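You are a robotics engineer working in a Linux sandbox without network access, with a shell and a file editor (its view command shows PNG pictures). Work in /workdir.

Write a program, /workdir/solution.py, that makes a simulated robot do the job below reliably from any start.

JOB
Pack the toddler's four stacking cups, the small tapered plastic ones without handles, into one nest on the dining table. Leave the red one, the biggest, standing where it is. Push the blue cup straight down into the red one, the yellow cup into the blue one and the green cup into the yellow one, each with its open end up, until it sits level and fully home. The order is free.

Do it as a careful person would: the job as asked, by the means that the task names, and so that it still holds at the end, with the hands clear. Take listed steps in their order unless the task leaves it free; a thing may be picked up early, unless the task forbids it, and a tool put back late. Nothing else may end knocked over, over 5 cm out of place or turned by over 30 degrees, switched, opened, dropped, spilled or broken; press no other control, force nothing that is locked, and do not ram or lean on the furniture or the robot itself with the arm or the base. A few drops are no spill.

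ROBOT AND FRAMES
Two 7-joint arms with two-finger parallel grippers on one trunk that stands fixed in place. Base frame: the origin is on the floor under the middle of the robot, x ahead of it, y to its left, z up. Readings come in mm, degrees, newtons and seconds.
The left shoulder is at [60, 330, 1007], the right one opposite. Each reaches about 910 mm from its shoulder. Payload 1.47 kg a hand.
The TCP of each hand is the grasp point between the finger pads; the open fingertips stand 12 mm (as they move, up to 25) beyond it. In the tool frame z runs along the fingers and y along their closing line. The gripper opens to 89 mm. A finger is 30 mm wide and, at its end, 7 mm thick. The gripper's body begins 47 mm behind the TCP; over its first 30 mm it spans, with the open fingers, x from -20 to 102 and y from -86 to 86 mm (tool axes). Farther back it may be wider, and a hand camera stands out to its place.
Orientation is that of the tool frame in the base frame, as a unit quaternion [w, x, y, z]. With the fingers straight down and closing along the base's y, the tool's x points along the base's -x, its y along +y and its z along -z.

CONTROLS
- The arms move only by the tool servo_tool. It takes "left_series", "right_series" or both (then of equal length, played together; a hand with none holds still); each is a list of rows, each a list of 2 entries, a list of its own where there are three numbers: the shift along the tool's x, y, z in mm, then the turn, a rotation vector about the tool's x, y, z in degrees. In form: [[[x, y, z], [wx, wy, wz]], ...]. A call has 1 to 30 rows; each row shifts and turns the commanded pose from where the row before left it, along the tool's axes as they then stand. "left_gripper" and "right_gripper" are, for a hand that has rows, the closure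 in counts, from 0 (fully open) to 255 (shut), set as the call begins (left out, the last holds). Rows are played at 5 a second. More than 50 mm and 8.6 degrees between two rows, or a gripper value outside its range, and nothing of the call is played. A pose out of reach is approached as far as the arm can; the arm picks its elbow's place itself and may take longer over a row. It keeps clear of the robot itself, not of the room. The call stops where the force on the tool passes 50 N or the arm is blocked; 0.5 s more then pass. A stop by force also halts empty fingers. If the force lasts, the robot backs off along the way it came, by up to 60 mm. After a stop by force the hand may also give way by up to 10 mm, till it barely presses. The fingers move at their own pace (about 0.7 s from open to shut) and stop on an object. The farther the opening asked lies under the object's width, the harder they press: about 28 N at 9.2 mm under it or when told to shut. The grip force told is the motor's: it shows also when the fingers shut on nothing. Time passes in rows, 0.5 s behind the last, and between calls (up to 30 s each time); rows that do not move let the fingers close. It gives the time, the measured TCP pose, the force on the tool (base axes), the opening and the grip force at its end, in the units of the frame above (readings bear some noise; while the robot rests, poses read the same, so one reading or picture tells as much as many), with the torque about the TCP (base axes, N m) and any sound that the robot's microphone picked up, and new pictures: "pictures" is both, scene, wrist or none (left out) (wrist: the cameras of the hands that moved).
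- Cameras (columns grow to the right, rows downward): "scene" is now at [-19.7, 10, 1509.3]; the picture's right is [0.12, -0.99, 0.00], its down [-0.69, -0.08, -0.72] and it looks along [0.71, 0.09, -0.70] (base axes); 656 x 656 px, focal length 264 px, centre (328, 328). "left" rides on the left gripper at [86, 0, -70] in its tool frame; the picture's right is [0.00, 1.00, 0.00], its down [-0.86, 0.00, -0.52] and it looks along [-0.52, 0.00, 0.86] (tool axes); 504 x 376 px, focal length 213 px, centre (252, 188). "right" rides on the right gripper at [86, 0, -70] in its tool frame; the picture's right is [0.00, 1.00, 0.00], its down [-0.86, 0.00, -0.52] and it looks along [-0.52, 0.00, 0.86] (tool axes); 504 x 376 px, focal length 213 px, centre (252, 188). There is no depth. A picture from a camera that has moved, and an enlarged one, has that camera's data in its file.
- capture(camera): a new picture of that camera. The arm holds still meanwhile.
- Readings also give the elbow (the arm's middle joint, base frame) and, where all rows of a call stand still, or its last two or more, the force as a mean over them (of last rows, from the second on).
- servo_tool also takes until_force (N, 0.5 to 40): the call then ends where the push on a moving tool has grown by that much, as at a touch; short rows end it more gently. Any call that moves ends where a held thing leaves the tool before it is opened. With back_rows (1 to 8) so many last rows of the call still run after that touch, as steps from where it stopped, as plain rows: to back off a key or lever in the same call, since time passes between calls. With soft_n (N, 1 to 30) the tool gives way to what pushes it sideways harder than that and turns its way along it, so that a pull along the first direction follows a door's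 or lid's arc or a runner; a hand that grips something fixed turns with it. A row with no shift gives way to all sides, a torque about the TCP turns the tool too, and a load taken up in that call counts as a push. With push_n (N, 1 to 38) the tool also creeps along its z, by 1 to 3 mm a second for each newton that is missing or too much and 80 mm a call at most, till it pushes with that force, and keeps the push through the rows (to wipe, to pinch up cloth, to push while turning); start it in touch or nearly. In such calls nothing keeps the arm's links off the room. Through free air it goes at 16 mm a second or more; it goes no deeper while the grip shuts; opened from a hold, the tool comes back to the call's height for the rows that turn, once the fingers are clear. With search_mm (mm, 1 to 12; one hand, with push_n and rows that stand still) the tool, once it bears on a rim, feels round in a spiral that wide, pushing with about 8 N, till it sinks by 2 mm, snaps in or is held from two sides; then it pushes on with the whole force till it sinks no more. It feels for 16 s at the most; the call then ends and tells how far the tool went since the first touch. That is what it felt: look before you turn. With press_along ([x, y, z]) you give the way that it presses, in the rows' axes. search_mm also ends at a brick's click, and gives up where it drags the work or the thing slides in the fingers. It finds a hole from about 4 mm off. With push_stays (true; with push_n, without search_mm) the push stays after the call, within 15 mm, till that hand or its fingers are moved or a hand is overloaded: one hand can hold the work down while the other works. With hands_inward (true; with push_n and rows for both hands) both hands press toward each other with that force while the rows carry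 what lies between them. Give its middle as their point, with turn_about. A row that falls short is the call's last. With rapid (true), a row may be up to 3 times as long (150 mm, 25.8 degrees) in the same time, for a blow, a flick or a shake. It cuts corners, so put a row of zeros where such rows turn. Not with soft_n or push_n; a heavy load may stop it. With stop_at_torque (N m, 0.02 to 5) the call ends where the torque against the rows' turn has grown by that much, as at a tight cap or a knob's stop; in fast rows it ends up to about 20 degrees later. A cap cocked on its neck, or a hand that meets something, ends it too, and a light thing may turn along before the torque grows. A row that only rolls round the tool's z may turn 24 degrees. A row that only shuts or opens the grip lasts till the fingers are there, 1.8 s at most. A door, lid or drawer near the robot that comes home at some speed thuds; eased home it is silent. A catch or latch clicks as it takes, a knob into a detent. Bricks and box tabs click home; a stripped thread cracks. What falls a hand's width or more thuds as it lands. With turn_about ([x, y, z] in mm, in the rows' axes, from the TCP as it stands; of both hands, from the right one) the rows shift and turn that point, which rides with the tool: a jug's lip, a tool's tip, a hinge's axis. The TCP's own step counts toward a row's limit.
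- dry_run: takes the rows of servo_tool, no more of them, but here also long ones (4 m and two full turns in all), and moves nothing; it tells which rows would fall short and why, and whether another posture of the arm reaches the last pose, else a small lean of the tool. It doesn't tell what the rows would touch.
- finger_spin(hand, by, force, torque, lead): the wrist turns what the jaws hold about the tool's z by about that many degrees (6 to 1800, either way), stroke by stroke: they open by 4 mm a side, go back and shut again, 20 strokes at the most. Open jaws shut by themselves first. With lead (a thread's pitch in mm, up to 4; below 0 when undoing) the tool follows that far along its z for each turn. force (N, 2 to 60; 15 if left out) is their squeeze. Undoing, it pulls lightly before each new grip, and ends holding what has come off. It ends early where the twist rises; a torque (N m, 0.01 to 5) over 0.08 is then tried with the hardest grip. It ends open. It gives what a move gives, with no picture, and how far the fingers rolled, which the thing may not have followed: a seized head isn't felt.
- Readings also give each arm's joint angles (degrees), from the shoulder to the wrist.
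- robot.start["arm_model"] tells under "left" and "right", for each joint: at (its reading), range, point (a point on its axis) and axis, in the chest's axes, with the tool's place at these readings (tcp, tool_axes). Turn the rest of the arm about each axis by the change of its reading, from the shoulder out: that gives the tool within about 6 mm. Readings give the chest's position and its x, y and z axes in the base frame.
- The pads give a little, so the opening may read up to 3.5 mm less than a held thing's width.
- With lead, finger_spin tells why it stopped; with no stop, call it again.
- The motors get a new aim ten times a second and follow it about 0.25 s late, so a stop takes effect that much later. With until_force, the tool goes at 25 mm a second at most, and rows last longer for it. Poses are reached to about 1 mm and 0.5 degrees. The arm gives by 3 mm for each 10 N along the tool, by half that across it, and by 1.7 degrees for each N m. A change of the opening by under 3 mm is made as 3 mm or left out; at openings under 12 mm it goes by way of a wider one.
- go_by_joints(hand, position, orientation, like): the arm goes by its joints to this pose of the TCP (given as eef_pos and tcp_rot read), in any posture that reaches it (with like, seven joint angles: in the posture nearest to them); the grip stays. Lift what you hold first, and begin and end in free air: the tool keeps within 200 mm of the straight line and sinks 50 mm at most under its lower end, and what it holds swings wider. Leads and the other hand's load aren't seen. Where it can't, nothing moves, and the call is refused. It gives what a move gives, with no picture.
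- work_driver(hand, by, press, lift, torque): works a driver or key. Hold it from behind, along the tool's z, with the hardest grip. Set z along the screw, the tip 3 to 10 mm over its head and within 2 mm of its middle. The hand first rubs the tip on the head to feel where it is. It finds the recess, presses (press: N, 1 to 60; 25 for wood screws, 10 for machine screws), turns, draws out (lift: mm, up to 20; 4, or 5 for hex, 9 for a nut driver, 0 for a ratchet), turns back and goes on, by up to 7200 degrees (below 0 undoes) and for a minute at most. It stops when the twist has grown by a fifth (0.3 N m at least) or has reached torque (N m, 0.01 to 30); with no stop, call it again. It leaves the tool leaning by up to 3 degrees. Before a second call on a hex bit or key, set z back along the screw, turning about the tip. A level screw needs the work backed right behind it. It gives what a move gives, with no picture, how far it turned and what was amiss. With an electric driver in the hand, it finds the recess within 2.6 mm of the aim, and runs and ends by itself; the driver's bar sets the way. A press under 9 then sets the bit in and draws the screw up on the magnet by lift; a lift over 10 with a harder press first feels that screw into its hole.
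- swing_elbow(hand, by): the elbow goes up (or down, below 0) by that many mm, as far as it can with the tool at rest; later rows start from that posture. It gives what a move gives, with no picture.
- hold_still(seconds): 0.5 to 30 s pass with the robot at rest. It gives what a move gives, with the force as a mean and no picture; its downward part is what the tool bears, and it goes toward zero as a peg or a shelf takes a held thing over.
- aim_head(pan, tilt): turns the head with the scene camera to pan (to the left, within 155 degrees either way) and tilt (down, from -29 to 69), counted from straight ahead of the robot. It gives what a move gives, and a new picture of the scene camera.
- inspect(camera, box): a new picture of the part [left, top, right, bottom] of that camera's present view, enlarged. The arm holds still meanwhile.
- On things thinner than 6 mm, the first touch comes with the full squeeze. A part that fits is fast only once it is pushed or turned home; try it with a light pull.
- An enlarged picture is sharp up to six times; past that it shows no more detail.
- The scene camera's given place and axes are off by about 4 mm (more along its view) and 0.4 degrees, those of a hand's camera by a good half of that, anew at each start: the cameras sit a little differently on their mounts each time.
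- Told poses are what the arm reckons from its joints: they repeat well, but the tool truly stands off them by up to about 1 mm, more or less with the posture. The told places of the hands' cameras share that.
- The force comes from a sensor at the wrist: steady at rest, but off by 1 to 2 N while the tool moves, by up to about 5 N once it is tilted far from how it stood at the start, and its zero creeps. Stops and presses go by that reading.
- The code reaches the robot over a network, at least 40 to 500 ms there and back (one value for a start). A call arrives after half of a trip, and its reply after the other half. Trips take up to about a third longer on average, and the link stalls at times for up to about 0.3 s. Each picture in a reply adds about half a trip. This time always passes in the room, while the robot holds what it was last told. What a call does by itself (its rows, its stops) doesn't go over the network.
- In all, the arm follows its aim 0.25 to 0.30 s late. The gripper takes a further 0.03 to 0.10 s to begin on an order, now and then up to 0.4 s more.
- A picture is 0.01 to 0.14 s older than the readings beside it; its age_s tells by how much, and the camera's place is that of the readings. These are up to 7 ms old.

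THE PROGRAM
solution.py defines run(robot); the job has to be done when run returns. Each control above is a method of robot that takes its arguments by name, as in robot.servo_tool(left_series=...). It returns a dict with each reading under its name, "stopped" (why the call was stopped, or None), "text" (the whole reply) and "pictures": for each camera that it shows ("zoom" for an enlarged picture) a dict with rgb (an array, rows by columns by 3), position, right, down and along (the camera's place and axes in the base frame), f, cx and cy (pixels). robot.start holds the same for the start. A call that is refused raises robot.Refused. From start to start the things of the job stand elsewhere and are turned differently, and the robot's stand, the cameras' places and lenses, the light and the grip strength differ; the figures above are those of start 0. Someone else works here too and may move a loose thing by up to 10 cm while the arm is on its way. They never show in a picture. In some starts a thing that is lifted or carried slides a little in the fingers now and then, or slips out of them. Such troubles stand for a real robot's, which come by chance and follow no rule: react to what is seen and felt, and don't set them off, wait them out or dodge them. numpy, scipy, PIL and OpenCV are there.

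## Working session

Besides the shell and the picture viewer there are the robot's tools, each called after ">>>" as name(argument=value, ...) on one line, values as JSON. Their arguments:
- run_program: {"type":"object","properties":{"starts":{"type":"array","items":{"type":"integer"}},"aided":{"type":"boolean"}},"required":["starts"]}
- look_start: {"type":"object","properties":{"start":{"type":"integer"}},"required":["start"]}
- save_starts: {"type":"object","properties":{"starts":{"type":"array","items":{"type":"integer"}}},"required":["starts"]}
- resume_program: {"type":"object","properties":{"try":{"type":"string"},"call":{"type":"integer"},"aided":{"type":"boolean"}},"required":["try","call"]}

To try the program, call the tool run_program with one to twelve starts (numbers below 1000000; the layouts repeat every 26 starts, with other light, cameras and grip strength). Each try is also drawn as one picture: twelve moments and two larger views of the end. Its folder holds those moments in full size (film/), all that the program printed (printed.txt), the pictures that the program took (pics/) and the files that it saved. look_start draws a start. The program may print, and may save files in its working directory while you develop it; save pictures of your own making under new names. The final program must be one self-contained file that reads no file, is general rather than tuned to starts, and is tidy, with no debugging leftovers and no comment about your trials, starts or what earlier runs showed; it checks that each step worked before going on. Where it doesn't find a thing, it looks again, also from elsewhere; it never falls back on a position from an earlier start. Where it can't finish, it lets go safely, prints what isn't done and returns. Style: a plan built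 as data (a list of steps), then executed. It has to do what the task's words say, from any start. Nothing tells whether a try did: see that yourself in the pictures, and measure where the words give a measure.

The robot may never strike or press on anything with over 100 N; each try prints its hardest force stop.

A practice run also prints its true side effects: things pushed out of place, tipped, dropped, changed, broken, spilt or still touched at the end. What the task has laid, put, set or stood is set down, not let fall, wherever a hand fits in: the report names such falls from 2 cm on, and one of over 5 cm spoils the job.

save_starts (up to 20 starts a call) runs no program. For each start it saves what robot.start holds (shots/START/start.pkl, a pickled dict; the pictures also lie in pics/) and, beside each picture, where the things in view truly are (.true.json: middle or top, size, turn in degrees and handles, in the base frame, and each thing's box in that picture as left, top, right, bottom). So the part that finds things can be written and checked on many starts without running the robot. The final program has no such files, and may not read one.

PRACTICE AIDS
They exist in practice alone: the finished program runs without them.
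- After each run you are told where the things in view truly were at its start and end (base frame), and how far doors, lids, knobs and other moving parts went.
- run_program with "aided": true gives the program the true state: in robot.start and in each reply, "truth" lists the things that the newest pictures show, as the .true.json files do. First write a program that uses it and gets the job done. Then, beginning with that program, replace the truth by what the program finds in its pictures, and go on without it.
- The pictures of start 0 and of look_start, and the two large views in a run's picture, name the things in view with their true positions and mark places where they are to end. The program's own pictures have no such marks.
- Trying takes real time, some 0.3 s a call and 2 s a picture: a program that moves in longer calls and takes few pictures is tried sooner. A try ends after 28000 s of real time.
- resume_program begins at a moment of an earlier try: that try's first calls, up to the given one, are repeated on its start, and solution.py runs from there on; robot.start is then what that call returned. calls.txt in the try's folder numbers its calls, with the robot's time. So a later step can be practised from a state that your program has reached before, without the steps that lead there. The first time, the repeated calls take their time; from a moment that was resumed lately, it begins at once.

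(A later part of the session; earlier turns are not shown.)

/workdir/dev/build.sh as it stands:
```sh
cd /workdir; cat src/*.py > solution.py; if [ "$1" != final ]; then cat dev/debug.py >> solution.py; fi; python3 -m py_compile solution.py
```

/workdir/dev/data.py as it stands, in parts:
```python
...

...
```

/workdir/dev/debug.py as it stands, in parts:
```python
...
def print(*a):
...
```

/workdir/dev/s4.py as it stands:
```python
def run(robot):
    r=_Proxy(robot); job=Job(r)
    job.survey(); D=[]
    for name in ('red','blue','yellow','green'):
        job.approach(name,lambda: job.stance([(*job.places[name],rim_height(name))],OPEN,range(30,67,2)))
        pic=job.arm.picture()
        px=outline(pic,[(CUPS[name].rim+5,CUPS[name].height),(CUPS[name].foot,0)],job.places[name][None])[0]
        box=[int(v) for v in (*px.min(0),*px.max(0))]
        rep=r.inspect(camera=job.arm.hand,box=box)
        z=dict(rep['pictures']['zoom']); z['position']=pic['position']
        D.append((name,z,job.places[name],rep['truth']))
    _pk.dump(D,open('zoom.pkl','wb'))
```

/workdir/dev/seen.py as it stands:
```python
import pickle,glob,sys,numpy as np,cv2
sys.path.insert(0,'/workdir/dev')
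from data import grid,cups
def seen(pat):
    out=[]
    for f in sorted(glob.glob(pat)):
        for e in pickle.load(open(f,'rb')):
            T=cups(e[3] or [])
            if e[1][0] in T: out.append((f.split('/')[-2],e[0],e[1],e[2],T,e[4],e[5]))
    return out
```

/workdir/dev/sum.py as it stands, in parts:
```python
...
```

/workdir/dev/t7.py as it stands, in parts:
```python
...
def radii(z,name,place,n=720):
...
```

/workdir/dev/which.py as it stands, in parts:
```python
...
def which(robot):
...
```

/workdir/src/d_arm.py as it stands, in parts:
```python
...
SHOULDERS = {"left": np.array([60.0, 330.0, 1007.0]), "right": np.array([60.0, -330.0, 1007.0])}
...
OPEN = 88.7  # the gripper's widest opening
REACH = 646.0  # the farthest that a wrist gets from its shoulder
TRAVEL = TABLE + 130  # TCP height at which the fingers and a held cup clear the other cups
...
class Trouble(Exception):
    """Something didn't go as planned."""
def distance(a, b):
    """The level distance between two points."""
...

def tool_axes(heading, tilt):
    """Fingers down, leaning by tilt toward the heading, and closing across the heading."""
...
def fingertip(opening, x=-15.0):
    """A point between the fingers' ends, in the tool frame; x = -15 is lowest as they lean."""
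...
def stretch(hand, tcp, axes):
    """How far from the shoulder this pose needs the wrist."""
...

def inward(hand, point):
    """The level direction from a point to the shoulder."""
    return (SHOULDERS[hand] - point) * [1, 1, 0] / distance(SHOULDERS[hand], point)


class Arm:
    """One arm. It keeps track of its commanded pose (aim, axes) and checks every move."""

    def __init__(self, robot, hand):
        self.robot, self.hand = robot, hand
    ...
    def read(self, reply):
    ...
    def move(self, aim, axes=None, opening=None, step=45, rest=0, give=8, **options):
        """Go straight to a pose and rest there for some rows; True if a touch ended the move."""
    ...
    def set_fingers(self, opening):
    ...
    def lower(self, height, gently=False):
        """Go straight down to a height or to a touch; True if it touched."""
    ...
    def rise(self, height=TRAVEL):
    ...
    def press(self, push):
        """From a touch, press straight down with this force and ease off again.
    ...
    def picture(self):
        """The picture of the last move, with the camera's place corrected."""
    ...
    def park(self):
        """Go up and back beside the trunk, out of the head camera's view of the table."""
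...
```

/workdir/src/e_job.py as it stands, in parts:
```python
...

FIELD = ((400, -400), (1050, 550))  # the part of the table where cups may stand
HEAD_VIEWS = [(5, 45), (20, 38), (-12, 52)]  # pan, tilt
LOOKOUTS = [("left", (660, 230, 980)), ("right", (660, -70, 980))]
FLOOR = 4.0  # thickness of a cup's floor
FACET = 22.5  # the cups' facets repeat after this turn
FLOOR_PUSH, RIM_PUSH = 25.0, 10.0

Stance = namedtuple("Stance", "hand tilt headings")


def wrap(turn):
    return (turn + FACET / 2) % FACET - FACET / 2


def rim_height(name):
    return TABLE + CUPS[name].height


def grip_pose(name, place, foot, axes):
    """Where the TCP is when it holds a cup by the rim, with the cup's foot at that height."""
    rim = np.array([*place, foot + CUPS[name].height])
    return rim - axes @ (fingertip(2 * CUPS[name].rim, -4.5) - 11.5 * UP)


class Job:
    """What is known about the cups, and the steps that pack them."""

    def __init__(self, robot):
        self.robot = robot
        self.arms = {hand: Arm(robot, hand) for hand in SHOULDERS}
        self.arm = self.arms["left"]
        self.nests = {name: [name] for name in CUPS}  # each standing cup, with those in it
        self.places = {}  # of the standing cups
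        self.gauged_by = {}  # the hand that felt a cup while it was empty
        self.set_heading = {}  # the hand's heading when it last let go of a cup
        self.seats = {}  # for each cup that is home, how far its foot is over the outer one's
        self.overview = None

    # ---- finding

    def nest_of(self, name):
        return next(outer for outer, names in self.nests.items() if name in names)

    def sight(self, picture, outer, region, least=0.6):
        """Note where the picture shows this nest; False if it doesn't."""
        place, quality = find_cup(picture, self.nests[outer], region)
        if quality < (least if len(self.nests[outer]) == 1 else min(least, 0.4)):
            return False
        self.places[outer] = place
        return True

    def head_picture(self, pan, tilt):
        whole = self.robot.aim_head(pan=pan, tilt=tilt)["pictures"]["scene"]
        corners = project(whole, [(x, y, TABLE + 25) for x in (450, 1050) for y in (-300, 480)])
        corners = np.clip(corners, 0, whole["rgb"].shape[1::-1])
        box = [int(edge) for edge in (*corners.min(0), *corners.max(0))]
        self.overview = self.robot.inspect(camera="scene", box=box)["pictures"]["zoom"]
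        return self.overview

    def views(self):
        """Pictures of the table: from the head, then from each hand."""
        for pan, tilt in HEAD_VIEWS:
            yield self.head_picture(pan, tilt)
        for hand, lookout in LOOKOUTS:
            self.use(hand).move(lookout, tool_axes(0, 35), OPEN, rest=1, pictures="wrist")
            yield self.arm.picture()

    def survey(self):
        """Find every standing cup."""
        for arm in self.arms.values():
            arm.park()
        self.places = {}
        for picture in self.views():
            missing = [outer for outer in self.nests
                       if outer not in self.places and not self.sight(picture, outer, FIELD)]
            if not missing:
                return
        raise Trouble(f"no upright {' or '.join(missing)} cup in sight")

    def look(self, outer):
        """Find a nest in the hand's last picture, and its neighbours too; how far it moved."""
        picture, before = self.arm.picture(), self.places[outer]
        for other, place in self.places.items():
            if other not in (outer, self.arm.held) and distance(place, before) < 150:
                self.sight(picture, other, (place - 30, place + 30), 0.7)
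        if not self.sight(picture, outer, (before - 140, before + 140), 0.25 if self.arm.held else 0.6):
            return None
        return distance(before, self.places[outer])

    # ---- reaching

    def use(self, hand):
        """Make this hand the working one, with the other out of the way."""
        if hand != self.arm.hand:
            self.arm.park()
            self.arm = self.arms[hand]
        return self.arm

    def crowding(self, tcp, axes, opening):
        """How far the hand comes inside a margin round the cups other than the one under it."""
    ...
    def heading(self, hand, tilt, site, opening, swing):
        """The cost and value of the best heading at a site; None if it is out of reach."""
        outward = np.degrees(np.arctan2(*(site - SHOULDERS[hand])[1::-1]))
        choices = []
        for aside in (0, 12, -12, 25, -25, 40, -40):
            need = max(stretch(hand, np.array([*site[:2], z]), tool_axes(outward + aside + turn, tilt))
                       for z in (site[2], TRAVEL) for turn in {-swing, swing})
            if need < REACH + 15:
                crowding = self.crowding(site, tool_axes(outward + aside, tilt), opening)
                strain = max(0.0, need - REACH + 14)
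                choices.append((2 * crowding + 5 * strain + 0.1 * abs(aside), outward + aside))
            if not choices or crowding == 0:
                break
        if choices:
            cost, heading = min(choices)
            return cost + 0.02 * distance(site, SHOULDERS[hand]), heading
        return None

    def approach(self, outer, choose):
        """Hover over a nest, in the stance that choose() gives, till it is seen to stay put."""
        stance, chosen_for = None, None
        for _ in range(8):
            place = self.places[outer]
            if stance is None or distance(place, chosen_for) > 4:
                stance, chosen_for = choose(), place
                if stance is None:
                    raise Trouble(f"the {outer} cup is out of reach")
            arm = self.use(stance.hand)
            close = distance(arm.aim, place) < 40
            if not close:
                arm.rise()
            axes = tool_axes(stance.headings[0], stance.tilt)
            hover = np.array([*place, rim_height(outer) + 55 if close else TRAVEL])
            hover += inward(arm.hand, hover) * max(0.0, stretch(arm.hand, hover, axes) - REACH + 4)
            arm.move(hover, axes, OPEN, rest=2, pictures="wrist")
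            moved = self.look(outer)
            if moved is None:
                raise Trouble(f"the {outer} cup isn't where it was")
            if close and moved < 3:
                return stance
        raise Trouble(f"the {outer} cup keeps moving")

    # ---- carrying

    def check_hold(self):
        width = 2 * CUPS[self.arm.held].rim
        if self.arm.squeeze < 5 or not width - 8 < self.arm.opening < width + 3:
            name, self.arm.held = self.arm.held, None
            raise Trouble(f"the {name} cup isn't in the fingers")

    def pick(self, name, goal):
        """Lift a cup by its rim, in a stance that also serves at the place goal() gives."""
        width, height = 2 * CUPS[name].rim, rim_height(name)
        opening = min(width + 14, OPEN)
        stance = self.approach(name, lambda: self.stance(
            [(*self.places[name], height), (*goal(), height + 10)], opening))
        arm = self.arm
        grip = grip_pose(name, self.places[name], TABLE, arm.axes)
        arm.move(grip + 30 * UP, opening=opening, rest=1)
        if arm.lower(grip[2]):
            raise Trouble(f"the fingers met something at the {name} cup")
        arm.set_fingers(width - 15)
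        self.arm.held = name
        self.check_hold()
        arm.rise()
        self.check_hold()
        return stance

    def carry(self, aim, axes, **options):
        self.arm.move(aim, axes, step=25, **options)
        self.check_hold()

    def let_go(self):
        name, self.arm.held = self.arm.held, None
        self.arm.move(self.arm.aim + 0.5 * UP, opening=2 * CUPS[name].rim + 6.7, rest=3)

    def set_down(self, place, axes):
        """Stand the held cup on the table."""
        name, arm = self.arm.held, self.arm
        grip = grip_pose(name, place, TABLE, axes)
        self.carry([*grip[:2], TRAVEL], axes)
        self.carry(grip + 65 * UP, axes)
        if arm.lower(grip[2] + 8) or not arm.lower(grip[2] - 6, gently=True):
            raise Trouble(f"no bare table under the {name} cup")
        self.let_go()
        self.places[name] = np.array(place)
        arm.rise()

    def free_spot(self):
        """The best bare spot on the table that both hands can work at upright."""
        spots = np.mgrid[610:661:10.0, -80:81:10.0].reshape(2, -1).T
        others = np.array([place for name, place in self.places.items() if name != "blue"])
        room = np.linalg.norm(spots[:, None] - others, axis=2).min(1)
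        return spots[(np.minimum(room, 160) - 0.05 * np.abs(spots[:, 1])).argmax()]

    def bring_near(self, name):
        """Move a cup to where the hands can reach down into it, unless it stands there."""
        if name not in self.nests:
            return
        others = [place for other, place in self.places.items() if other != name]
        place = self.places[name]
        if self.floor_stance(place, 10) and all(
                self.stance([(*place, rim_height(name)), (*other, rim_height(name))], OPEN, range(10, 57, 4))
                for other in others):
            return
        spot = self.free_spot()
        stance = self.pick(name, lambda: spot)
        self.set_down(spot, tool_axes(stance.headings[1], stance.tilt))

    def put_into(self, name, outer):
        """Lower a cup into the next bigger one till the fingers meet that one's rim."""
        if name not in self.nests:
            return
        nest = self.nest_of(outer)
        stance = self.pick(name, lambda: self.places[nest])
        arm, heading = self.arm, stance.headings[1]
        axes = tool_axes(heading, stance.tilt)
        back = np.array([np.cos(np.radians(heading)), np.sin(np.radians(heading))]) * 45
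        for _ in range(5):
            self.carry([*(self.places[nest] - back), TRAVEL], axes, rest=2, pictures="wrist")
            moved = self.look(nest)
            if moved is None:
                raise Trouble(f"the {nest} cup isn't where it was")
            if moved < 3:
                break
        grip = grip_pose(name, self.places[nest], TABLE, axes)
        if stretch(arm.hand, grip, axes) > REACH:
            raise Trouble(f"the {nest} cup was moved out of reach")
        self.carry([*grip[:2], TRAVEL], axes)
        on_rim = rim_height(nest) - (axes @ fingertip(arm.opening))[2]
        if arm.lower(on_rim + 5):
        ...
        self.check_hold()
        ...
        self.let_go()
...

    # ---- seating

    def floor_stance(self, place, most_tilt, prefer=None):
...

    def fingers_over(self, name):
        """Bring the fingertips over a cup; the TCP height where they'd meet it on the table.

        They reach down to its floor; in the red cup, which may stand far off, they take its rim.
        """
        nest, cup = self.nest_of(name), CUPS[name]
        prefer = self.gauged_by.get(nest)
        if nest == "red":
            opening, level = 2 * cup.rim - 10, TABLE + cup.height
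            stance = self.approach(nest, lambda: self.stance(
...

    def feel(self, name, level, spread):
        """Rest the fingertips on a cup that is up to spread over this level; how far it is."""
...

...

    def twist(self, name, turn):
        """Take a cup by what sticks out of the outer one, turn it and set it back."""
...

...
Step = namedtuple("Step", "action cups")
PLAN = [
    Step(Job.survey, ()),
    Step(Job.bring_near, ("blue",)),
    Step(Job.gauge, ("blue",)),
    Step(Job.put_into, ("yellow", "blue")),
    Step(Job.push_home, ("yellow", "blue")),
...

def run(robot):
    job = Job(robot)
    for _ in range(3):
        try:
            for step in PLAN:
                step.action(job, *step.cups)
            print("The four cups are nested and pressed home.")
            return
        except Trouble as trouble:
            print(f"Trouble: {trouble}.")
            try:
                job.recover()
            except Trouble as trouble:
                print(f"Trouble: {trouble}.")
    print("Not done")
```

View /workdir/runs/043_start29/film.png

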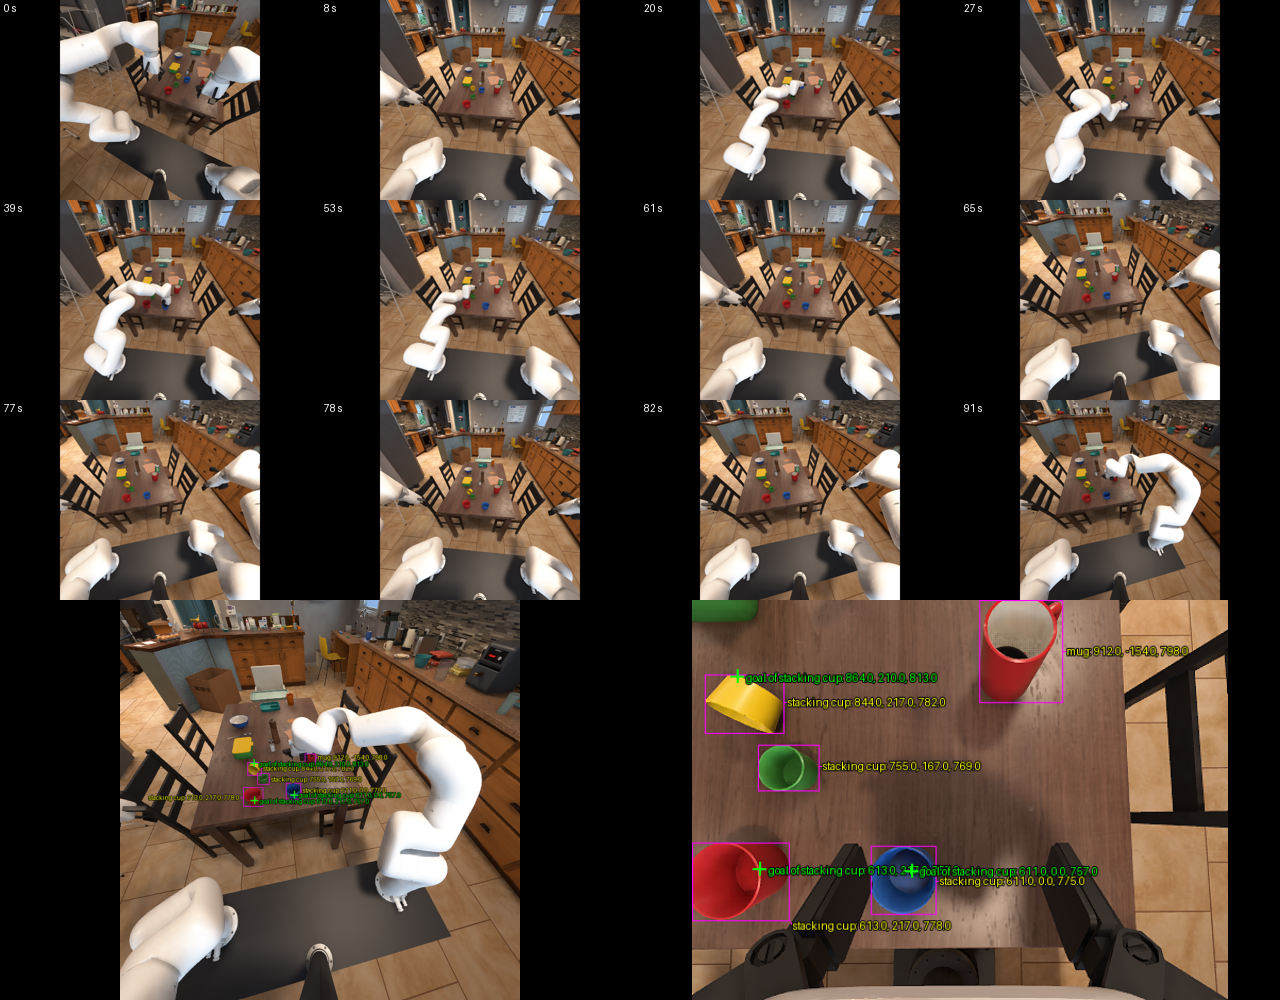

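```bash
cd /workdir && mkdir -p old && cp -r src old/src_043 && cat > src/a_head.py <<'E'
"""Nest four stacking cups inside the red one, and press each of them home.

Lengths are in mm, angles in degrees, forces in N, all in the robot's base frame.
"""
from collections import namedtuple

import cv2
import numpy as np
from scipy.ndimage import map_coordinates
from scipy.optimize import least_squares
from scipy.spatial.transform import Rotation

# The cups, biggest first. rim, foot: radii. seat: how far the cup's foot stands over that of
# the next bigger one when it is home, and slack: by how much it may exceed that. ride: how
# much higher it can hang when its facets bear on those of that cup.
Cup = namedtuple("Cup", "rim foot height seat slack ride")
CUPS = {
    "red": Cup(46, 38, 56, 0.0, 0.0, 0.0),
    "blue": Cup(41, 34, 50, 8.5, 1.7, 7.5),
    "yellow": Cup(36, 29.5, 44, 6.0, 2.2, 7.0),
    "green": Cup(31, 25, 38, 4.0, 5.0, 3.0),
}
TABLE = 750.0  # height of the table top
UP = np.array([0.0, 0.0, 1.0])
E
cat > src/b_see.py <<'E'


# ---------------------------------------------------------------------------- seeing

TINT_LIMIT = {"red": 0.52, "yellow": 0.42, "green": 0.12, "blue": 0.12}
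ANGLES = np.linspace(0, 2 * np.pi, 48, endpoint=False)
SPOKES = np.column_stack([np.cos(ANGLES), np.sin(ANGLES)])
CIRCLE = np.column_stack([SPOKES, np.zeros(len(SPOKES))])


def project(picture, points):
    """Pixel places (column, row) of points; a pixel's middle lies at whole numbers."""
    offset = np.asarray(points, float) - picture["position"]
    depth = np.maximum(offset @ picture["along"], 1.0)
    return np.stack([picture["cx"] - 0.5 + picture["f"] * (offset @ picture["right"]) / depth,
                     picture["cy"] - 0.5 + picture["f"] * (offset @ picture["down"]) / depth], -1)


def sample(image, pixels):
    """The image's values at these pixel places; nan outside the picture."""
    return map_coordinates(image, [pixels[..., 1], pixels[..., 0]], order=1, cval=np.nan)


def colour_map(picture, name):
    """How strongly each pixel shows this cup's colour, and a mask of those that do."""
    rgb = cv2.GaussianBlur(picture["rgb"].astype(np.float32), (0, 0), 0.7)
    r, g, b = rgb.transpose(2, 0, 1)
    excess = {"red": r - np.maximum(g, b), "yellow": np.minimum(r, g) - b,
              "green": g - np.maximum(r, b), "blue": b - np.maximum(r, g)}[name]
    return excess, (excess > TINT_LIMIT[name] * (rgb.max(2) + 12)).astype(np.float32)


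def cup_shape(name, mouth=UP, lowest=TABLE):
    """Points round a cup's rim and foot, with its middle over the origin and its mouth that way."""
    cup = CUPS[name]
    half = UP * cup.height / 2
    across = np.cross(mouth, UP) if abs(mouth[2]) < 0.999 else np.array([1.0, 0.0, 0.0])
    across = across / np.linalg.norm(across)
    points = np.vstack([CIRCLE * cup.rim + half, CIRCLE * cup.foot - half])
    points = points @ [across, np.cross(mouth, across), mouth]
    return points + UP * (lowest - points[:, 2].min())


def outline(picture, shape, places, spokes=SPOKES):
    """The outermost pixel of a shape along each spoke, for each place that it may be at."""
    pixels = project(picture, np.column_stack([places, np.zeros(len(places))])[:, None] + shape)
    outermost = (pixels @ spokes.T).argmax(1)
    return np.take_along_axis(pixels, outermost[..., None], 1)


def rough_place(picture, shape, mask, region):
    """The place in the region (two corners) where the shape's outline fits the mask best."""
    places = np.mgrid[region[0][0]:region[1][0]:4.0, region[0][1]:region[1][1]:4.0].reshape(2, -1).T
    middles = np.column_stack([places, np.full(len(places), shape[:, 2].mean())])
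    scale = picture["f"] / np.maximum((middles - picture["position"]) @ picture["along"], 1.0)
    gaps = cv2.distanceTransform((mask == 0).astype(np.uint8), cv2.DIST_L2, 3)
    likely = sample(gaps, project(picture, middles)) < shape[:, 0].max() * scale
    if not likely.any():
        return None
    places, margin, spokes = places[likely], 3.5 * scale[likely, None, None], SPOKES[::2]
    edges = outline(picture, shape, places, spokes)
    contrast = sample(mask, edges - margin * spokes) - sample(mask, edges + margin * spokes)
    return places[np.nan_to_num(contrast).sum(1).argmax()]


def edge_offsets(image, pixels, normals, reach):
    """How far along each normal the image falls most steeply, and how steeply."""
    steps = np.arange(-reach - 1, reach + 1.01, 0.5)
    profiles = sample(image, pixels[:, None] + steps[:, None] * normals[:, None])
    fall = np.nan_to_num(profiles[:, :-2] - profiles[:, 2:])
    peak = fall[:, 1:-1].argmax(1) + 1
    before, top, after = (fall[np.arange(len(fall)), peak + k] for k in (-1, 0, 1))
    shift = np.clip(0.5 * (after - before) / np.maximum(2 * top - before - after, 1e-6), -1, 1)
    return steps[peak + 1] + 0.5 * shift, top


def fit_outline(picture, name, shape, place):
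    """The exact place of a shape of this colour, and the share of its outline that is seen."""
    strength, mask = colour_map(picture, name)
    scale = picture["f"] / np.linalg.norm([*place, shape[:, 2].max()] - picture["position"])
    swell = 0.0
    for reach in (5 * scale + 1, 3 * scale + 1, 3):
        pixels = outline(picture, shape, place[None])[0]
        pixels += SPOKES * edge_offsets(strength, pixels, SPOKES, reach)[0][:, None]
        inside = np.maximum(sample(mask, pixels - 1.5 * SPOKES), sample(mask, pixels - 3 * SPOKES))
        good = (inside > 0.5) & (sample(mask, pixels + 3 * SPOKES) < 0.5)

        def misfit(guess):
            gap = ((outline(picture, shape, guess[None, :2])[0] - pixels) * SPOKES).sum(1)
            return np.append((gap + guess[2] * scale)[good], guess[2])

        if good.sum() < 10:
            return None, 0.0
        fit = least_squares(misfit, [*place, swell], loss="cauchy", f_scale=0.5, diff_step=1e-4)
        place, swell = fit.x[:2], fit.x[2]
    borne_out = np.abs(fit.fun[:-1]) < max(1.0, scale)
    return place, borne_out.sum() / len(SPOKES) * (abs(swell) < max(2.5, 1 / scale))


def find_cup(picture, names, region):
    """Where the upright cup names[0], which holds the other names, stands in the region.

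    Gives its place and the share of its outline that the picture bears out. Where the
    second cup's rim hides that outline, this rim serves instead.
    """
    shapes = [cup_shape(names[0])]
    if len(names) > 1:
        inner = CUPS[names[1]]
        shapes.append(CIRCLE * inner.rim + UP * (TABLE + inner.height + inner.seat + inner.ride / 2))
    whole = np.max([colour_map(picture, name)[1] for name in names], 0)
    whole = cv2.morphologyEx(whole, cv2.MORPH_CLOSE, np.ones((5, 5)))
    place = rough_place(picture, shapes[0], whole, region)
    best = None, 0.0
    for name, shape in zip(names, shapes):
        if place is not None and best[1] < 0.5:
            best = max(best, fit_outline(picture, name, shape, place), key=lambda fit: fit[1])
    return best


def share_in_mouth(picture, name, outer, place):
    """How much of the mouth of the cup that stands at this place shows another cup's colour."""
    cup = CUPS[outer]
    mouth = np.linspace(0.3, 1, 30)[:, None, None] * CIRCLE * (cup.rim - 3) + [*place, TABLE + cup.height]
    return np.nan_to_num(sample(colour_map(picture, name)[1], project(picture, mouth))).mean()
E
cat > dev/t8.py <<'E'
import sys; sys.path.insert(0,'/workdir/dev')
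from seen import *
exec(open('/workdir/src/a_head.py').read()+open('/workdir/src/b_see.py').read())
S=seen('/workdir/runs/043_start*/seen.pkl')
print(len(S))
import collections
R=collections.defaultdict(list); d=[]
for run,p,names,reg,T,pl,q in S:
    head=p['position'][2]>1400
    if not head: continue
    p2,q2=find_cup(p,names,reg)
    if pl is not None and p2 is not None: d.append((np.linalg.norm(p2-pl),q2-q))
    if p2 is None or q2<0.4: continue
    order=list(CUPS)
    for n in order[order.index(names[0])+1:]:
        R[(names[0],n,n in names)].append(round(float(share_in_mouth(p,n,names[0],p2)),2))
    if len(names)>1: R[('alone',names[0])].append((round(q2,2),round(find_cup(p,names[:1],reg)[1],2)))
print(np.abs(d).max(0))
for k,v in R.items(): print(k,sorted(v) if k[0]=='alone' or k[2] else max(v))
E
python3 dev/t8.py
```

```text
501
[0.00140876 0.        ]
('red', 'blue', False) 0.0
('red', 'yellow', False) 0.0
('red', 'green', False) 0.0
('blue', 'yellow', False) 0.0
('blue', 'green', False) 0.0
('yellow', 'green', False) 0.0
('red', 'blue', True) [0.05, 0.06, 0.07, 0.07, 0.07, 0.08, 0.08, 0.09, 0.09, 0.11, 0.12, 0.13, 0.14, 0.17]
('red', 'yellow', True) [0.09, 0.1, 0.13, 0.13, 0.13, 0.13, 0.13, 0.13, 0.13, 0.14, 0.14, 0.15, 0.15, 0.16]
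('red', 'green', True) [0.49, 0.53, 0.55, 0.56, 0.57, 0.58, 0.58, 0.58, 0.59, 0.59, 0.59, 0.6, 0.6, 0.61]
('alone', 'red') [(np.float64(0.5), np.float64(0.48)), (np.float64(0.52), 0.0), (np.float64(0.52), 0.0), (np.float64(0.52), np.float64(0.54)), (np.float64(0.54), 0.0), (np.float64(0.58), np.float64(0.52)), (np.float64(0.6), 0.0), (np.float64(0.62), np.float64(0.5)), (np.float64(0.65), np.float64(0.46)), (np.float64(0.67), 0.0), (np.float64(0.69), 0.0), (np.float64(0.71), np.float64(0.71)), (np.float64(0.77), 0.0), (np.float64(0.77), np.float64(0.77))]
('blue', 'yellow', True) [0.17, 0.17]
('blue', 'green', True) [0.7, 0.73]
('alone', 'blue') [(np.float64(0.83), np.float64(0.83)), (np.float64(0.94), np.float64(0.94))]
```

```bash
cd /workdir && cat >> src/b_see.py <<'E'


def find_nest(picture, names, region):
    """The place of the upright cup names[0], and it with the next names as far as it holds them."""
    for count in range(1, len(names) + 1):
        place, quality = find_cup(picture, names[:count], region)
        if quality >= (0.6 if count == 1 else 0.4) and names[1:count] == [
                name for name in names[1:] if share_in_mouth(picture, name, names[0], place) > 0.02]:
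            return place, names[:count]
    return None
E
python3 - <<'E'
import re
p='/workdir/src/c_cal.py'; s=open(p).read().lstrip('\n'); open(p,'w').write('\n\n'+s)
p='/workdir/src/d_arm.py'; s=open(p).read()
s=s.replace('''def inward(hand, point):
    """The level direction from a point to the shoulder."""
    return (SHOULDERS[hand] - point) * [1, 1, 0] / distance(SHOULDERS[hand], point)
''','''def inward(hand, point):
    """The level direction from a point to the shoulder."""
    return (SHOULDERS[hand] - point) * [1, 1, 0] / distance(SHOULDERS[hand], point)


def bearing(hand, point):
    """The heading from the shoulder to a point."""
    return np.degrees(np.arctan2(point[1] - SHOULDERS[hand][1], point[0] - SHOULDERS[hand][0]))
''')
open(p,'w').write(s)

p='/workdir/src/e_job.py'; s=open(p).read()
def rep(a,b,new):
    global s
    i=s.index(a); j=s.index(b,i) if b else len(s)
    s=s[:i]+new+s[j:]
rep('FIELD = ','def rim_height','''FIELD = ((400, -400), (1050, 550))  # the part of the table where cups may stand
SPOTS = np.mgrid[590:801:15.0, -105:346:15.0].reshape(2, -1).T  # where they may be taken
HEAD_VIEWS = [(5, 45), (20, 38), (-12, 52)]  # pan, tilt
LOOKOUTS = [("left", (660, 230, 980)), ("right", (660, -70, 980))]
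CARRY = TABLE + 75  # a carried cup's rim: low, but with the fingers over the other cups
BERTH = 20.0  # the gap that it keeps from them
FLOOR = 4.0  # thickness of a cup's floor
FACET = 22.5  # the cups' facets repeat after this turn
TWISTS = [FACET / 2, FACET / 4] * 4
FLOOR_PUSH, RIM_PUSH = 25.0, 10.0

Stance = namedtuple("Stance", "hand tilt headings")


''')
rep('    def nest_of','    def sight','''    def nest_of(self, name):
        return next(outer for outer, names in self.nests.items() if name in names)

''')
rep('    def sight','    def head_picture','''    def sight(self, picture, outer, spread, least):
        """Note where the picture shows this nest, near its known place; False if it doesn't."""
        before = self.places[outer]
        place, quality = find_cup(picture, self.nests[outer], (before - spread, before + spread))
        if quality >= least:
            self.places[outer] = place
        return quality >= least

''')
rep('    def head_picture','    # ---- reaching','''    def views(self):
        """Pictures of the table: from the head, then from each hand."""
        for pan, tilt in HEAD_VIEWS:
            whole = self.robot.aim_head(pan=pan, tilt=tilt)["pictures"]["scene"]
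            corners = project(whole, [(x, y, TABLE + 25) for x in (450, 1050) for y in (-300, 480)])
            corners = np.clip(corners, 0, whole["rgb"].shape[1::-1])
            box = [int(edge) for edge in (*corners.min(0), *corners.max(0))]
            yield self.robot.inspect(camera="scene", box=box)["pictures"]["zoom"]
        for hand, lookout in LOOKOUTS:
            self.use(hand).move(lookout, tool_axes(0, 35), OPEN, rest=1, pictures="wrist")
            yield self.arm.picture()

    def survey(self):
        """Find out afresh where the cups stand, and which stand in which."""
        for arm in self.arms.values():
            arm.park()
        self.places, self.nests, missing = {}, {}, list(CUPS)
        for picture in self.views():
            for name in list(missing):
                found = name in missing and find_nest(picture, missing[missing.index(name):], FIELD)
                if found:
                    self.places[name], self.nests[name] = found
                    missing = [other for other in missing if other not in self.nests[name]]
            if not missing:
                break
        for name in [*self.nests, *missing]:
            self.seats.pop(name, None)
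        if missing:
            raise Trouble(f"no upright {' or '.join(missing)} cup is in sight")

    def look(self, outer):
        """Find a nest in the hand's last picture, and its neighbours too; how far it moved."""
        picture, before = self.arm.picture(), self.places[outer]
        for other, place in self.places.items():
            if other not in (outer, self.arm.held) and distance(place, before) < 150:
                self.sight(picture, other, 30, 0.7)
        clear_view = not self.arm.held and len(self.nests[outer]) == 1
        if not self.sight(picture, outer, 140, 0.6 if clear_view else 0.35):
            raise Trouble(f"the {outer} cup isn't where it was")
        return distance(before, self.places[outer])

''')
s=s.replace("        self.overview = None\n","")
s=s.replace("        outward = np.degrees(np.arctan2(*(site - SHOULDERS[hand])[1::-1]))\n        choices = []\n","        outward, choices = bearing(hand, site), []\n")
s=s.replace('''            moved = self.look(outer)
            if moved is None:
                raise Trouble(f"the {outer} cup isn't where it was")
            if close and moved < 3:
''','''            if self.look(outer) < 3 and close:
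''')
rep('    # ---- carrying','    # ---- seating','''    # ---- carrying

    def holds(self):
        width = 2 * CUPS[self.arm.held].rim
        return self.arm.squeeze > 5 and width - 8 < self.arm.opening < width + 3

    def check_hold(self):
        if not self.holds():
            raise Trouble(f"the {self.arm.held} cup isn't in the fingers")

    def carry(self, place, rim, axes=None, **options):
        """Move the held cup straight to a place, with its rim at that height."""
        arm = self.arm
        axes = arm.axes if axes is None else axes
        arm.move(grip_pose(arm.held, place, rim, axes), axes, step=20, **options)
        self.check_hold()

    def pick(self, name, goal):
        """Lift a cup by its rim, in a stance that also serves at the place goal() gives."""
        width, height = 2 * CUPS[name].rim, rim_height(name)
        opening = min(width + 14, OPEN)
        stance = self.approach(name, lambda: self.stance(
            [(*self.places[name], height), (*goal(), height + 10)], opening))
        arm = self.arm
        grip = grip_pose(name, self.places[name], height, arm.axes)
        arm.move(grip + 30 * UP, opening=opening, rest=1)
        if arm.lower(grip[2]):
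            raise Trouble(f"the fingers met something at the {name} cup")
        arm.held = name
        arm.set_fingers(width - 15)
        self.check_hold()
        self.carry(self.places[name], CARRY)
        return stance

    def route(self, ends):
        """The held cup's shortest way to one of the ends: a bend, the end, and if it is clear."""
        name, shoulder = self.arm.held, SHOULDERS[self.arm.hand]
        start = self.places[name]
        limit = max(distance(place, shoulder) for place in (start, *ends))
        bends = [spot for spot in SPOTS if distance(spot, shoulder) < limit]
        ways = np.array([(start, bend, end) for end in ends for bend in (start, *bends)])
        points = np.linspace(ways[:, :-1], ways[:, 1:], 40)
        clear = np.ones(len(ways), bool)
        for other, place in self.places.items():
            if other != name:
                need = min(CUPS[name].rim + CUPS[other].rim + BERTH, distance(place, start) - 1)
                clear &= np.linalg.norm(points - place, axis=3).min((0, 2)) > need
        length = np.linalg.norm(np.diff(ways, axis=1), axis=2).sum(1)
        best = np.lexsort([length.round(), ~clear])[0]
        return ways[best, 1], ways[best, 2], clear[best]

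    def convey(self, ends, stance):
        """Carry the held cup to one of these places: low round the others, or else over them."""
        name, arm = self.arm.held, self.arm
        bend, end, clear = self.route(ends)
        print("route", bend, end.round(), clear)
        rim = CARRY if clear else rim_height("red") + CUPS[name].height + BERTH
        if not clear or distance(bend, self.places[name]) > 0:
            self.carry(bend, rim, tool_axes(bearing(arm.hand, bend), stance.tilt) if clear else None)
        self.carry(end, rim, tool_axes(stance.headings[1], stance.tilt), rest=2, pictures="wrist")
        self.places[name] = end
        seen, quality = fit_outline(arm.picture(), name, cup_shape(name, UP, rim - CUPS[name].height), end)
        print("held", name, stance.tilt, None if seen is None else (seen - end).round(1), round(quality, 2))

    def let_go(self):
        name, self.arm.held = self.arm.held, None
        self.arm.move(self.arm.aim + 0.5 * UP, opening=2 * CUPS[name].rim + 6.7, rest=3)

    def set_down(self):
        """Stand the held cup on the table, at the last bare place that it was over."""
        name, arm = self.arm.held, self.arm
        grip = grip_pose(name, self.places[name], rim_height(name), arm.axes)
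        if distance(grip, arm.aim) > 3:
            arm.rise()
            arm.move([*grip[:2], TRAVEL], step=20)
        if not arm.lower(grip[2] + 8):
            arm.lower(grip[2] - 6, gently=True)
        self.let_go()
        arm.rise()

    def bring_near(self, name):
        """Move a cup to where the hands can reach down into it, unless it stands there."""
        if name not in self.nests:
            return
        others = np.array([place for other, place in self.places.items() if other != name])
        sites = [(*place, rim_height(name)) for place in (self.places[name], *others)]
        if self.floor_stance(self.places[name], 10) and all(
                self.stance([sites[0], site], OPEN, range(10, 57, 4)) for site in sites[1:]):
            return
        spots = SPOTS[(np.abs(SPOTS - (635, 0)) < (35, 85)).all(1)]
        room = np.linalg.norm(spots[:, None] - others, axis=2).min(1)
        spot = spots[(np.minimum(room, 160) - 0.05 * np.abs(spots[:, 1])).argmax()]
        self.convey([spot], self.pick(name, lambda: spot))
        self.set_down()

    def places_beside(self, nest, stance):
        """Places for the held cup, over the table, from where its hand's camera sees this nest."""
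        name, hand, heading = self.arm.held, self.arm.hand, stance.headings[1]
        sides = np.radians(heading + np.arange(80, 281, 25))
        gap = CUPS[name].rim + CUPS[nest].rim + BERTH + 4
        places = self.places[nest] + gap * np.column_stack([np.cos(sides), np.sin(sides)])
        axes = tool_axes(heading, stance.tilt)
        places = [place for place in places if all(
            stretch(hand, grip_pose(name, place, rim, axes), axes) < REACH for rim in (CARRY, TRAVEL))]
        if not places:
            raise Trouble(f"the {nest} cup is out of reach")
        least = min(SPOTS[0, 0], max(place[0] for place in places))
        return [place for place in places if place[0] >= least]

    def put_into(self, name, outer):
        """Lower a cup into the next bigger one till the fingers meet the nest's rim."""
        if name not in self.nests:
            return
        nest = self.nest_of(outer)
        stance = self.pick(name, lambda: self.places[nest])
        self.convey(self.places_beside(nest, stance), stance)
        arm = self.arm
        if self.look(nest) > 4:
            arm.move(arm.aim, rest=3, pictures="wrist")
            if self.look(nest) > 3:
                raise Trouble(f"the {nest} cup is moving")
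        over = rim_height(nest) + CUPS[name].height + BERTH
        self.carry(self.places[name], over)
        self.carry(self.places[nest], over)
        on_rim = rim_height(nest) - (arm.axes @ fingertip(arm.opening))[2]
        if arm.lower(on_rim + 5):
            raise Trouble(f"the {name} cup didn't go into the {outer} one")
        self.check_hold()
        if not arm.lower(on_rim - 5, gently=True):
            raise Trouble(f"the {outer} cup wasn't there to take the {name} one")
        self.let_go()
        self.nests[nest] += self.nests.pop(name)
        del self.places[name]
        self.set_heading[name] = stance.headings[1]
        arm.rise(rim_height(nest) + 55)

''')
rep('def grip_pose','class Job','''def grip_pose(name, place, rim, axes):
    """Where the TCP is when it holds a cup at this place, with the cup's rim at that height."""
    return np.array([*place, rim]) - axes @ (fingertip(2 * CUPS[name].rim, -4.5) - 11.5 * UP)


''')
s=s.replace('''        They reach down to its floor; in the red cup, which may stand far off, they take its rim.
''','''        They reach down to its floor, or to its rim if it is filled or in the red one, which
        may stand too far off for that.
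''').replace('''        if nest == "red":
            opening, level''','''        if not self.floor_is_free(name):
            opening, level''')
s=s.replace('''    def fingers_over(self, name):''','''    def floor_is_free(self, name):
        names = self.nests[self.nest_of(name)]
        return name == names[-1] and "red" not in names

    def fingers_over(self, name):''')
rep('    def twist','Step = ','''    def twist(self, name, proud, turn, patience):
        """Take a cup by what sticks out of the nest, lift it free, turn it and let it slide back.

        The outer cup may cling to it, so it first hangs just over the table till that has let go.
        """
        nest, width = self.nest_of(name), 2 * CUPS[name].rim
        stance = self.approach(nest, lambda: self.stance(
            [(*self.places[nest], rim_height(nest) + 12)], OPEN, range(20, 67, 2),
            self.gauged_by.get(nest), swing=17))
        arm, middle = self.arm, stance.headings[0] - turn / 2
        heading = middle + (self.set_heading.get(name, 0) - middle + FACET / 2) % FACET - FACET / 2
        over_rim = np.array([*self.places[nest], rim_height(nest) + arm.height_error + 0.7])
        before, after = tool_axes(heading, stance.tilt), tool_axes(heading + turn, stance.tilt)
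        grip, release = (over_rim - axes @ fingertip(width - 3) for axes in (before, after))
        arm.move(grip + 20 * UP, before, width + 6.7, rest=2)
        if not arm.lower(grip[2], gently=True):
            arm.set_fingers(width - 9)
            if arm.squeeze > 5:
                lift = max(13 - proud, 5) * UP
                arm.move(grip + 4 * UP)
                self.robot.hold_still(seconds=patience)
                arm.move(grip + lift)
                arm.move(release + lift, after)
                self.set_heading[name] = heading + turn
            arm.set_fingers(width + 6.7)
        arm.rise(rim_height(nest) + 55)

    def push_home(self, name, outer):
        """Press a cup home; while it rides on the outer one's facets, turn it first."""
        cup, nest = CUPS[name], self.nest_of(name)
        base = 0.0 if outer == nest else self.seats.get(outer)
        if name in self.seats or base is None:
            return
        for count, turn in enumerate([*TWISTS, None]):
            home = self.fingers_over(name) + base + cup.seat
            proud = self.feel(name, home, cup.ride)
            print("seat", name, round(proud, 1))
            if proud < cup.slack:
                self.arm.press(FLOOR_PUSH if self.floor_is_free(name) else RIM_PUSH)
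                proud = self.feel(name, home, cup.ride)
                print("pressed", name, round(proud, 1))
            self.arm.rise(rim_height(nest) + 55)
            if proud < cup.slack:
                self.seats[name] = base + cup.seat + proud
                return
            if turn:
                print("turn", turn)
                self.twist(name, proud, turn, patience=8 + 3 * count)
        raise Trouble(f"the {name} cup won't go home")

    def undone(self):
        return [f"the {name} cup isn't pressed home" for name in list(CUPS)[1:] if name not in self.seats]

    def recover(self):
        """Set down what the hand still holds, and raise the hand."""
        arm = self.arm
        try:
            if arm.held:
                for name in self.nests[arm.held]:
                    self.seats.pop(name, None)
                if self.holds():
                    self.set_down()
                else:
                    self.let_go()
            arm.rise()
        except (Trouble, self.robot.Refused) as trouble:
            print(f"Trouble: {trouble}.")


''')
rep('def run(robot)',None,'''def run(robot):
    job = Job(robot)
    for _ in range(ROUNDS):
        try:
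            for step in PLAN:
                step.action(job, *step.cups)
            if not job.undone():
                print("The four cups are nested and pressed home.")
                return
        except (Trouble, robot.Refused) as trouble:
            print(f"Trouble: {trouble}.")
            job.recover()
    print(f"Not done: {', '.join(job.undone()) or 'the finished nest could not be checked'}.")
''')
s=s.replace('''    Step(Job.survey, ()),
]
''','''    Step(Job.survey, ()),
]
ROUNDS = 6  # after a trouble the plan is gone through again; each step skips what is done
''')
open(p,'w').write(s)
E
sed -i 's/if l.startswith((.seat.,.pressed.,.turn.))/if l.startswith(("seat","pressed","turn"))/' dev/sum.py; sh dev/build.sh; grep -n "seats" src/e_job.py
```

```text
39:        self.seats = {}  # for each cup that is home, how far its foot is over the outer one's
80:            self.seats.pop(name, None)
374:        base = 0.0 if outer == nest else self.seats.get(outer)
375:        if name in self.seats or base is None:
387:                self.seats[name] = base + cup.seat + proud
395:        return [f"the {name} cup isn't pressed home" for name in list(CUPS)[1:] if name not in self.seats]
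403:                    self.seats.pop(name, None)
```

```bash
cd /workdir && python3 - <<'E'
p='/workdir/src/e_job.py'; s=open(p).read()
def sub(a,b):
    global s
    assert a in s,a
    s=s.replace(a,b)
sub('''    def push_home(self, name, outer):''','''    def push_home(self, name):''')
sub('''        base = 0.0 if outer == nest else self.seats.get(outer)
        if name in self.seats or base is None:
            return
''','''        under = self.nests[nest][1:self.nests[nest].index(name)]
        if name in self.seats or not set(under) <= set(self.seats):
            return
''')
sub("home = self.fingers_over(name) + base + cup.seat","home = self.fingers_over(name) + sum(self.seats[other] for other in under) + cup.seat")
sub("self.seats[name] = base + cup.seat + proud","self.seats[name] = cup.seat + proud")
for n,o in (("yellow","blue"),("green","yellow"),("blue","red")):
    sub(f'Step(Job.push_home, ("{n}", "{o}"))',f'Step(Job.push_home, ("{n}",))')
sub('''            if arm.held:
                for name in self.nests[arm.held]:
                    self.seats.pop(name, None)
                if self.holds():
                    self.set_down()
                else:
                    self.let_go()
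            arm.rise()
''','''            if arm.held and self.holds():
                self.set_down()
            elif arm.held:
                for name in self.nests[arm.held]:
                    self.seats.pop(name, None)
                self.let_go()
            arm.rise()
''')
sub('''        if not arm.lower(grip[2], gently=True):
            arm.set_fingers(width - 9)
            if arm.squeeze > 5:
                lift = max(13 - proud, 5) * UP
                arm.move(grip + 4 * UP)
                self.robot.hold_still(seconds=patience)
                arm.move(grip + lift)
                arm.move(release + lift, after)
                self.set_heading[name] = heading + turn
            arm.set_fingers(width + 6.7)
''','''        if not arm.lower(grip[2], gently=True):
            try:
                arm.set_fingers(width - 9)
                if arm.squeeze > 5:
                    lift = max(13 - proud, 5) * UP
                    arm.move(grip + 4 * UP)
                    self.robot.hold_still(seconds=patience)
                    arm.move(grip + lift)
                    arm.move(release + lift, after)
                    self.set_heading[name] = heading + turn
            finally:
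                arm.set_fingers(width + 6.7)
''')
open(p,'w').write(s)
E
sh dev/build.sh
```

```text
(no output)
```

>>> run_program(starts=[29,31,32,33], aided=true)

```text
start 29: the program ran to its end; ended at 233 s after 135 calls; force stops 0; side effects: toycup was not pressed home; picture: runs/048_start29/film.png
truly, at the start (base frame, mm): stacking cup middle [894.0, 67.0, 775.0], turned 37.0 degrees; stacking cup middle [613.0, 217.0, 778.0], turned -14.0 degrees; stacking cup middle [924.0, 193.0, 772.0], turned -75.0 degrees; stacking cup middle [755.0, 167.0, 769.0], turned 157.0 degrees
truly, at the end (base frame, mm): stacking cup middle [606.0, 0.0, 775.0], turned 25.0 degrees; stacking cup middle [613.0, 217.0, 778.0], turned -14.0 degrees; stacking cup middle [934.0, 185.0, 772.0], turned -76.0 degrees; stacking cup middle [755.0, 167.0, 769.0], turned 157.0 degrees; mug middle [912.0, -154.0, 798.0], turned -50.0 degrees
truly, parts that move: lunch box lid turns from 0 (shut) to 130 (open) degrees: -0 at the start, -0 to -0 on the way, -0 at the end
Trouble: the left arm didn't arrive: stopped in row 4 (left hand): the held thing left the tool; the commanded pose is now the measured one.
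Trouble: the yellow cup is out of reach.
Trouble: the yellow cup is out of reach.
Trouble: the yellow cup is out of reach.
Trouble: the yellow cup is out of reach.
Trouble: the yellow cup is out of reach.
Not done: the blue cup isn't pressed home, the yellow cup isn't pressed home, the green cup isn't pressed home.
END

start 31: the program ran to its end; ended at 277 s after 123 calls; force stops 0; side effects: none; picture: runs/048_start31/film.png
truly, at the start (base frame, mm): stacking cup middle [640.0, -27.0, 775.0], turned -142.0 degrees; stacking cup middle [805.0, 95.0, 778.0], turned 140.0 degrees; stacking cup middle [590.0, 356.0, 772.0], turned -114.0 degrees; stacking cup middle [652.0, 202.0, 769.0], turned 103.0 degrees
truly, at the end (base frame, mm): stacking cup middle [806.0, 112.0, 783.0], turned -121.0 degrees; stacking cup middle [806.0, 112.0, 778.0], turned 139.0 degrees; stacking cup middle [806.0, 112.0, 786.0], turned -111.0 degrees; stacking cup middle [806.0, 112.0, 787.0], turned 104.0 degrees
truly, parts that move: lunch box lid turns from 0 (shut) to 130 (open) degrees: -0 at the start, -0 to -0 on the way, -0 at the end
The four cups are nested and pressed home.
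END

start 32: the program ran to its end; ended at 349 s after 195 calls; force stops 0; side effects: none; picture: runs/048_start32/film.png
truly, at the start (base frame, mm): stacking cup middle [586.0, -60.0, 775.0], turned 18.0 degrees; stacking cup middle [812.0, 10.0, 778.0], turned -79.0 degrees; stacking cup middle [730.0, 144.0, 772.0], turned 111.0 degrees; stacking cup middle [744.0, -121.0, 769.0], turned -137.0 degrees
truly, at the end (base frame, mm): stacking cup middle [809.0, 4.0, 783.0], turned 45.0 degrees; stacking cup middle [809.0, 4.0, 778.0], turned -80.0 degrees; stacking cup middle [809.0, 4.0, 786.0], turned 100.0 degrees; stacking cup middle [809.0, 4.0, 787.0], turned -90.0 degrees
truly, parts that move: lunch box lid turns from 0 (shut) to 130 (open) degrees: -0 at the start, -0 to -0 on the way, -0 at the end
Trouble: the left arm didn't arrive: stopped in row 2 (left hand): the held thing left the tool; the commanded pose is now the measured one.
Trouble: the green cup wasn't felt where it should be.
Trouble: the left arm didn't arrive: stopped in row 2 (left hand): the held thing left the tool; the commanded pose is now the measured one.
The four cups are nested and pressed home.
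END

start 33: the program ran to its end; ended at 32 s after 20 calls; force stops 0; side effects: none; picture: runs/048_start33/film.png
truly, at the start (base frame, mm): stacking cup middle [829.0, 70.0, 775.0], turned -118.0 degrees; stacking cup middle [839.0, -54.0, 778.0], turned -93.0 degrees; stacking cup middle [665.0, 114.0, 772.0], turned -30.0 degrees; stacking cup middle [530.0, 46.0, 769.0], turned -80.0 degrees
truly, at the end (base frame, mm): stacking cup middle [922.0, 63.0, 775.0], turned -119.0 degrees; stacking cup middle [839.0, -54.0, 778.0], turned -93.0 degrees; stacking cup middle [665.0, 114.0, 772.0], turned -30.0 degrees; stacking cup middle [530.0, 46.0, 769.0], turned -80.0 degrees
truly, parts that move: lunch box lid turns from 0 (shut) to 130 (open) degrees: -0 at the start, -0 to -0 on the way, -0 at the end
Trouble: the blue cup is out of reach.
Trouble: the blue cup is out of reach.
Trouble: the blue cup is out of reach.
Trouble: the blue cup is out of reach.
Trouble: the blue cup is out of reach.
Trouble: the blue cup is out of reach.
Not done: the blue cup isn't pressed home, the yellow cup isn't pressed home, the green cup isn't pressed home.
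END
```

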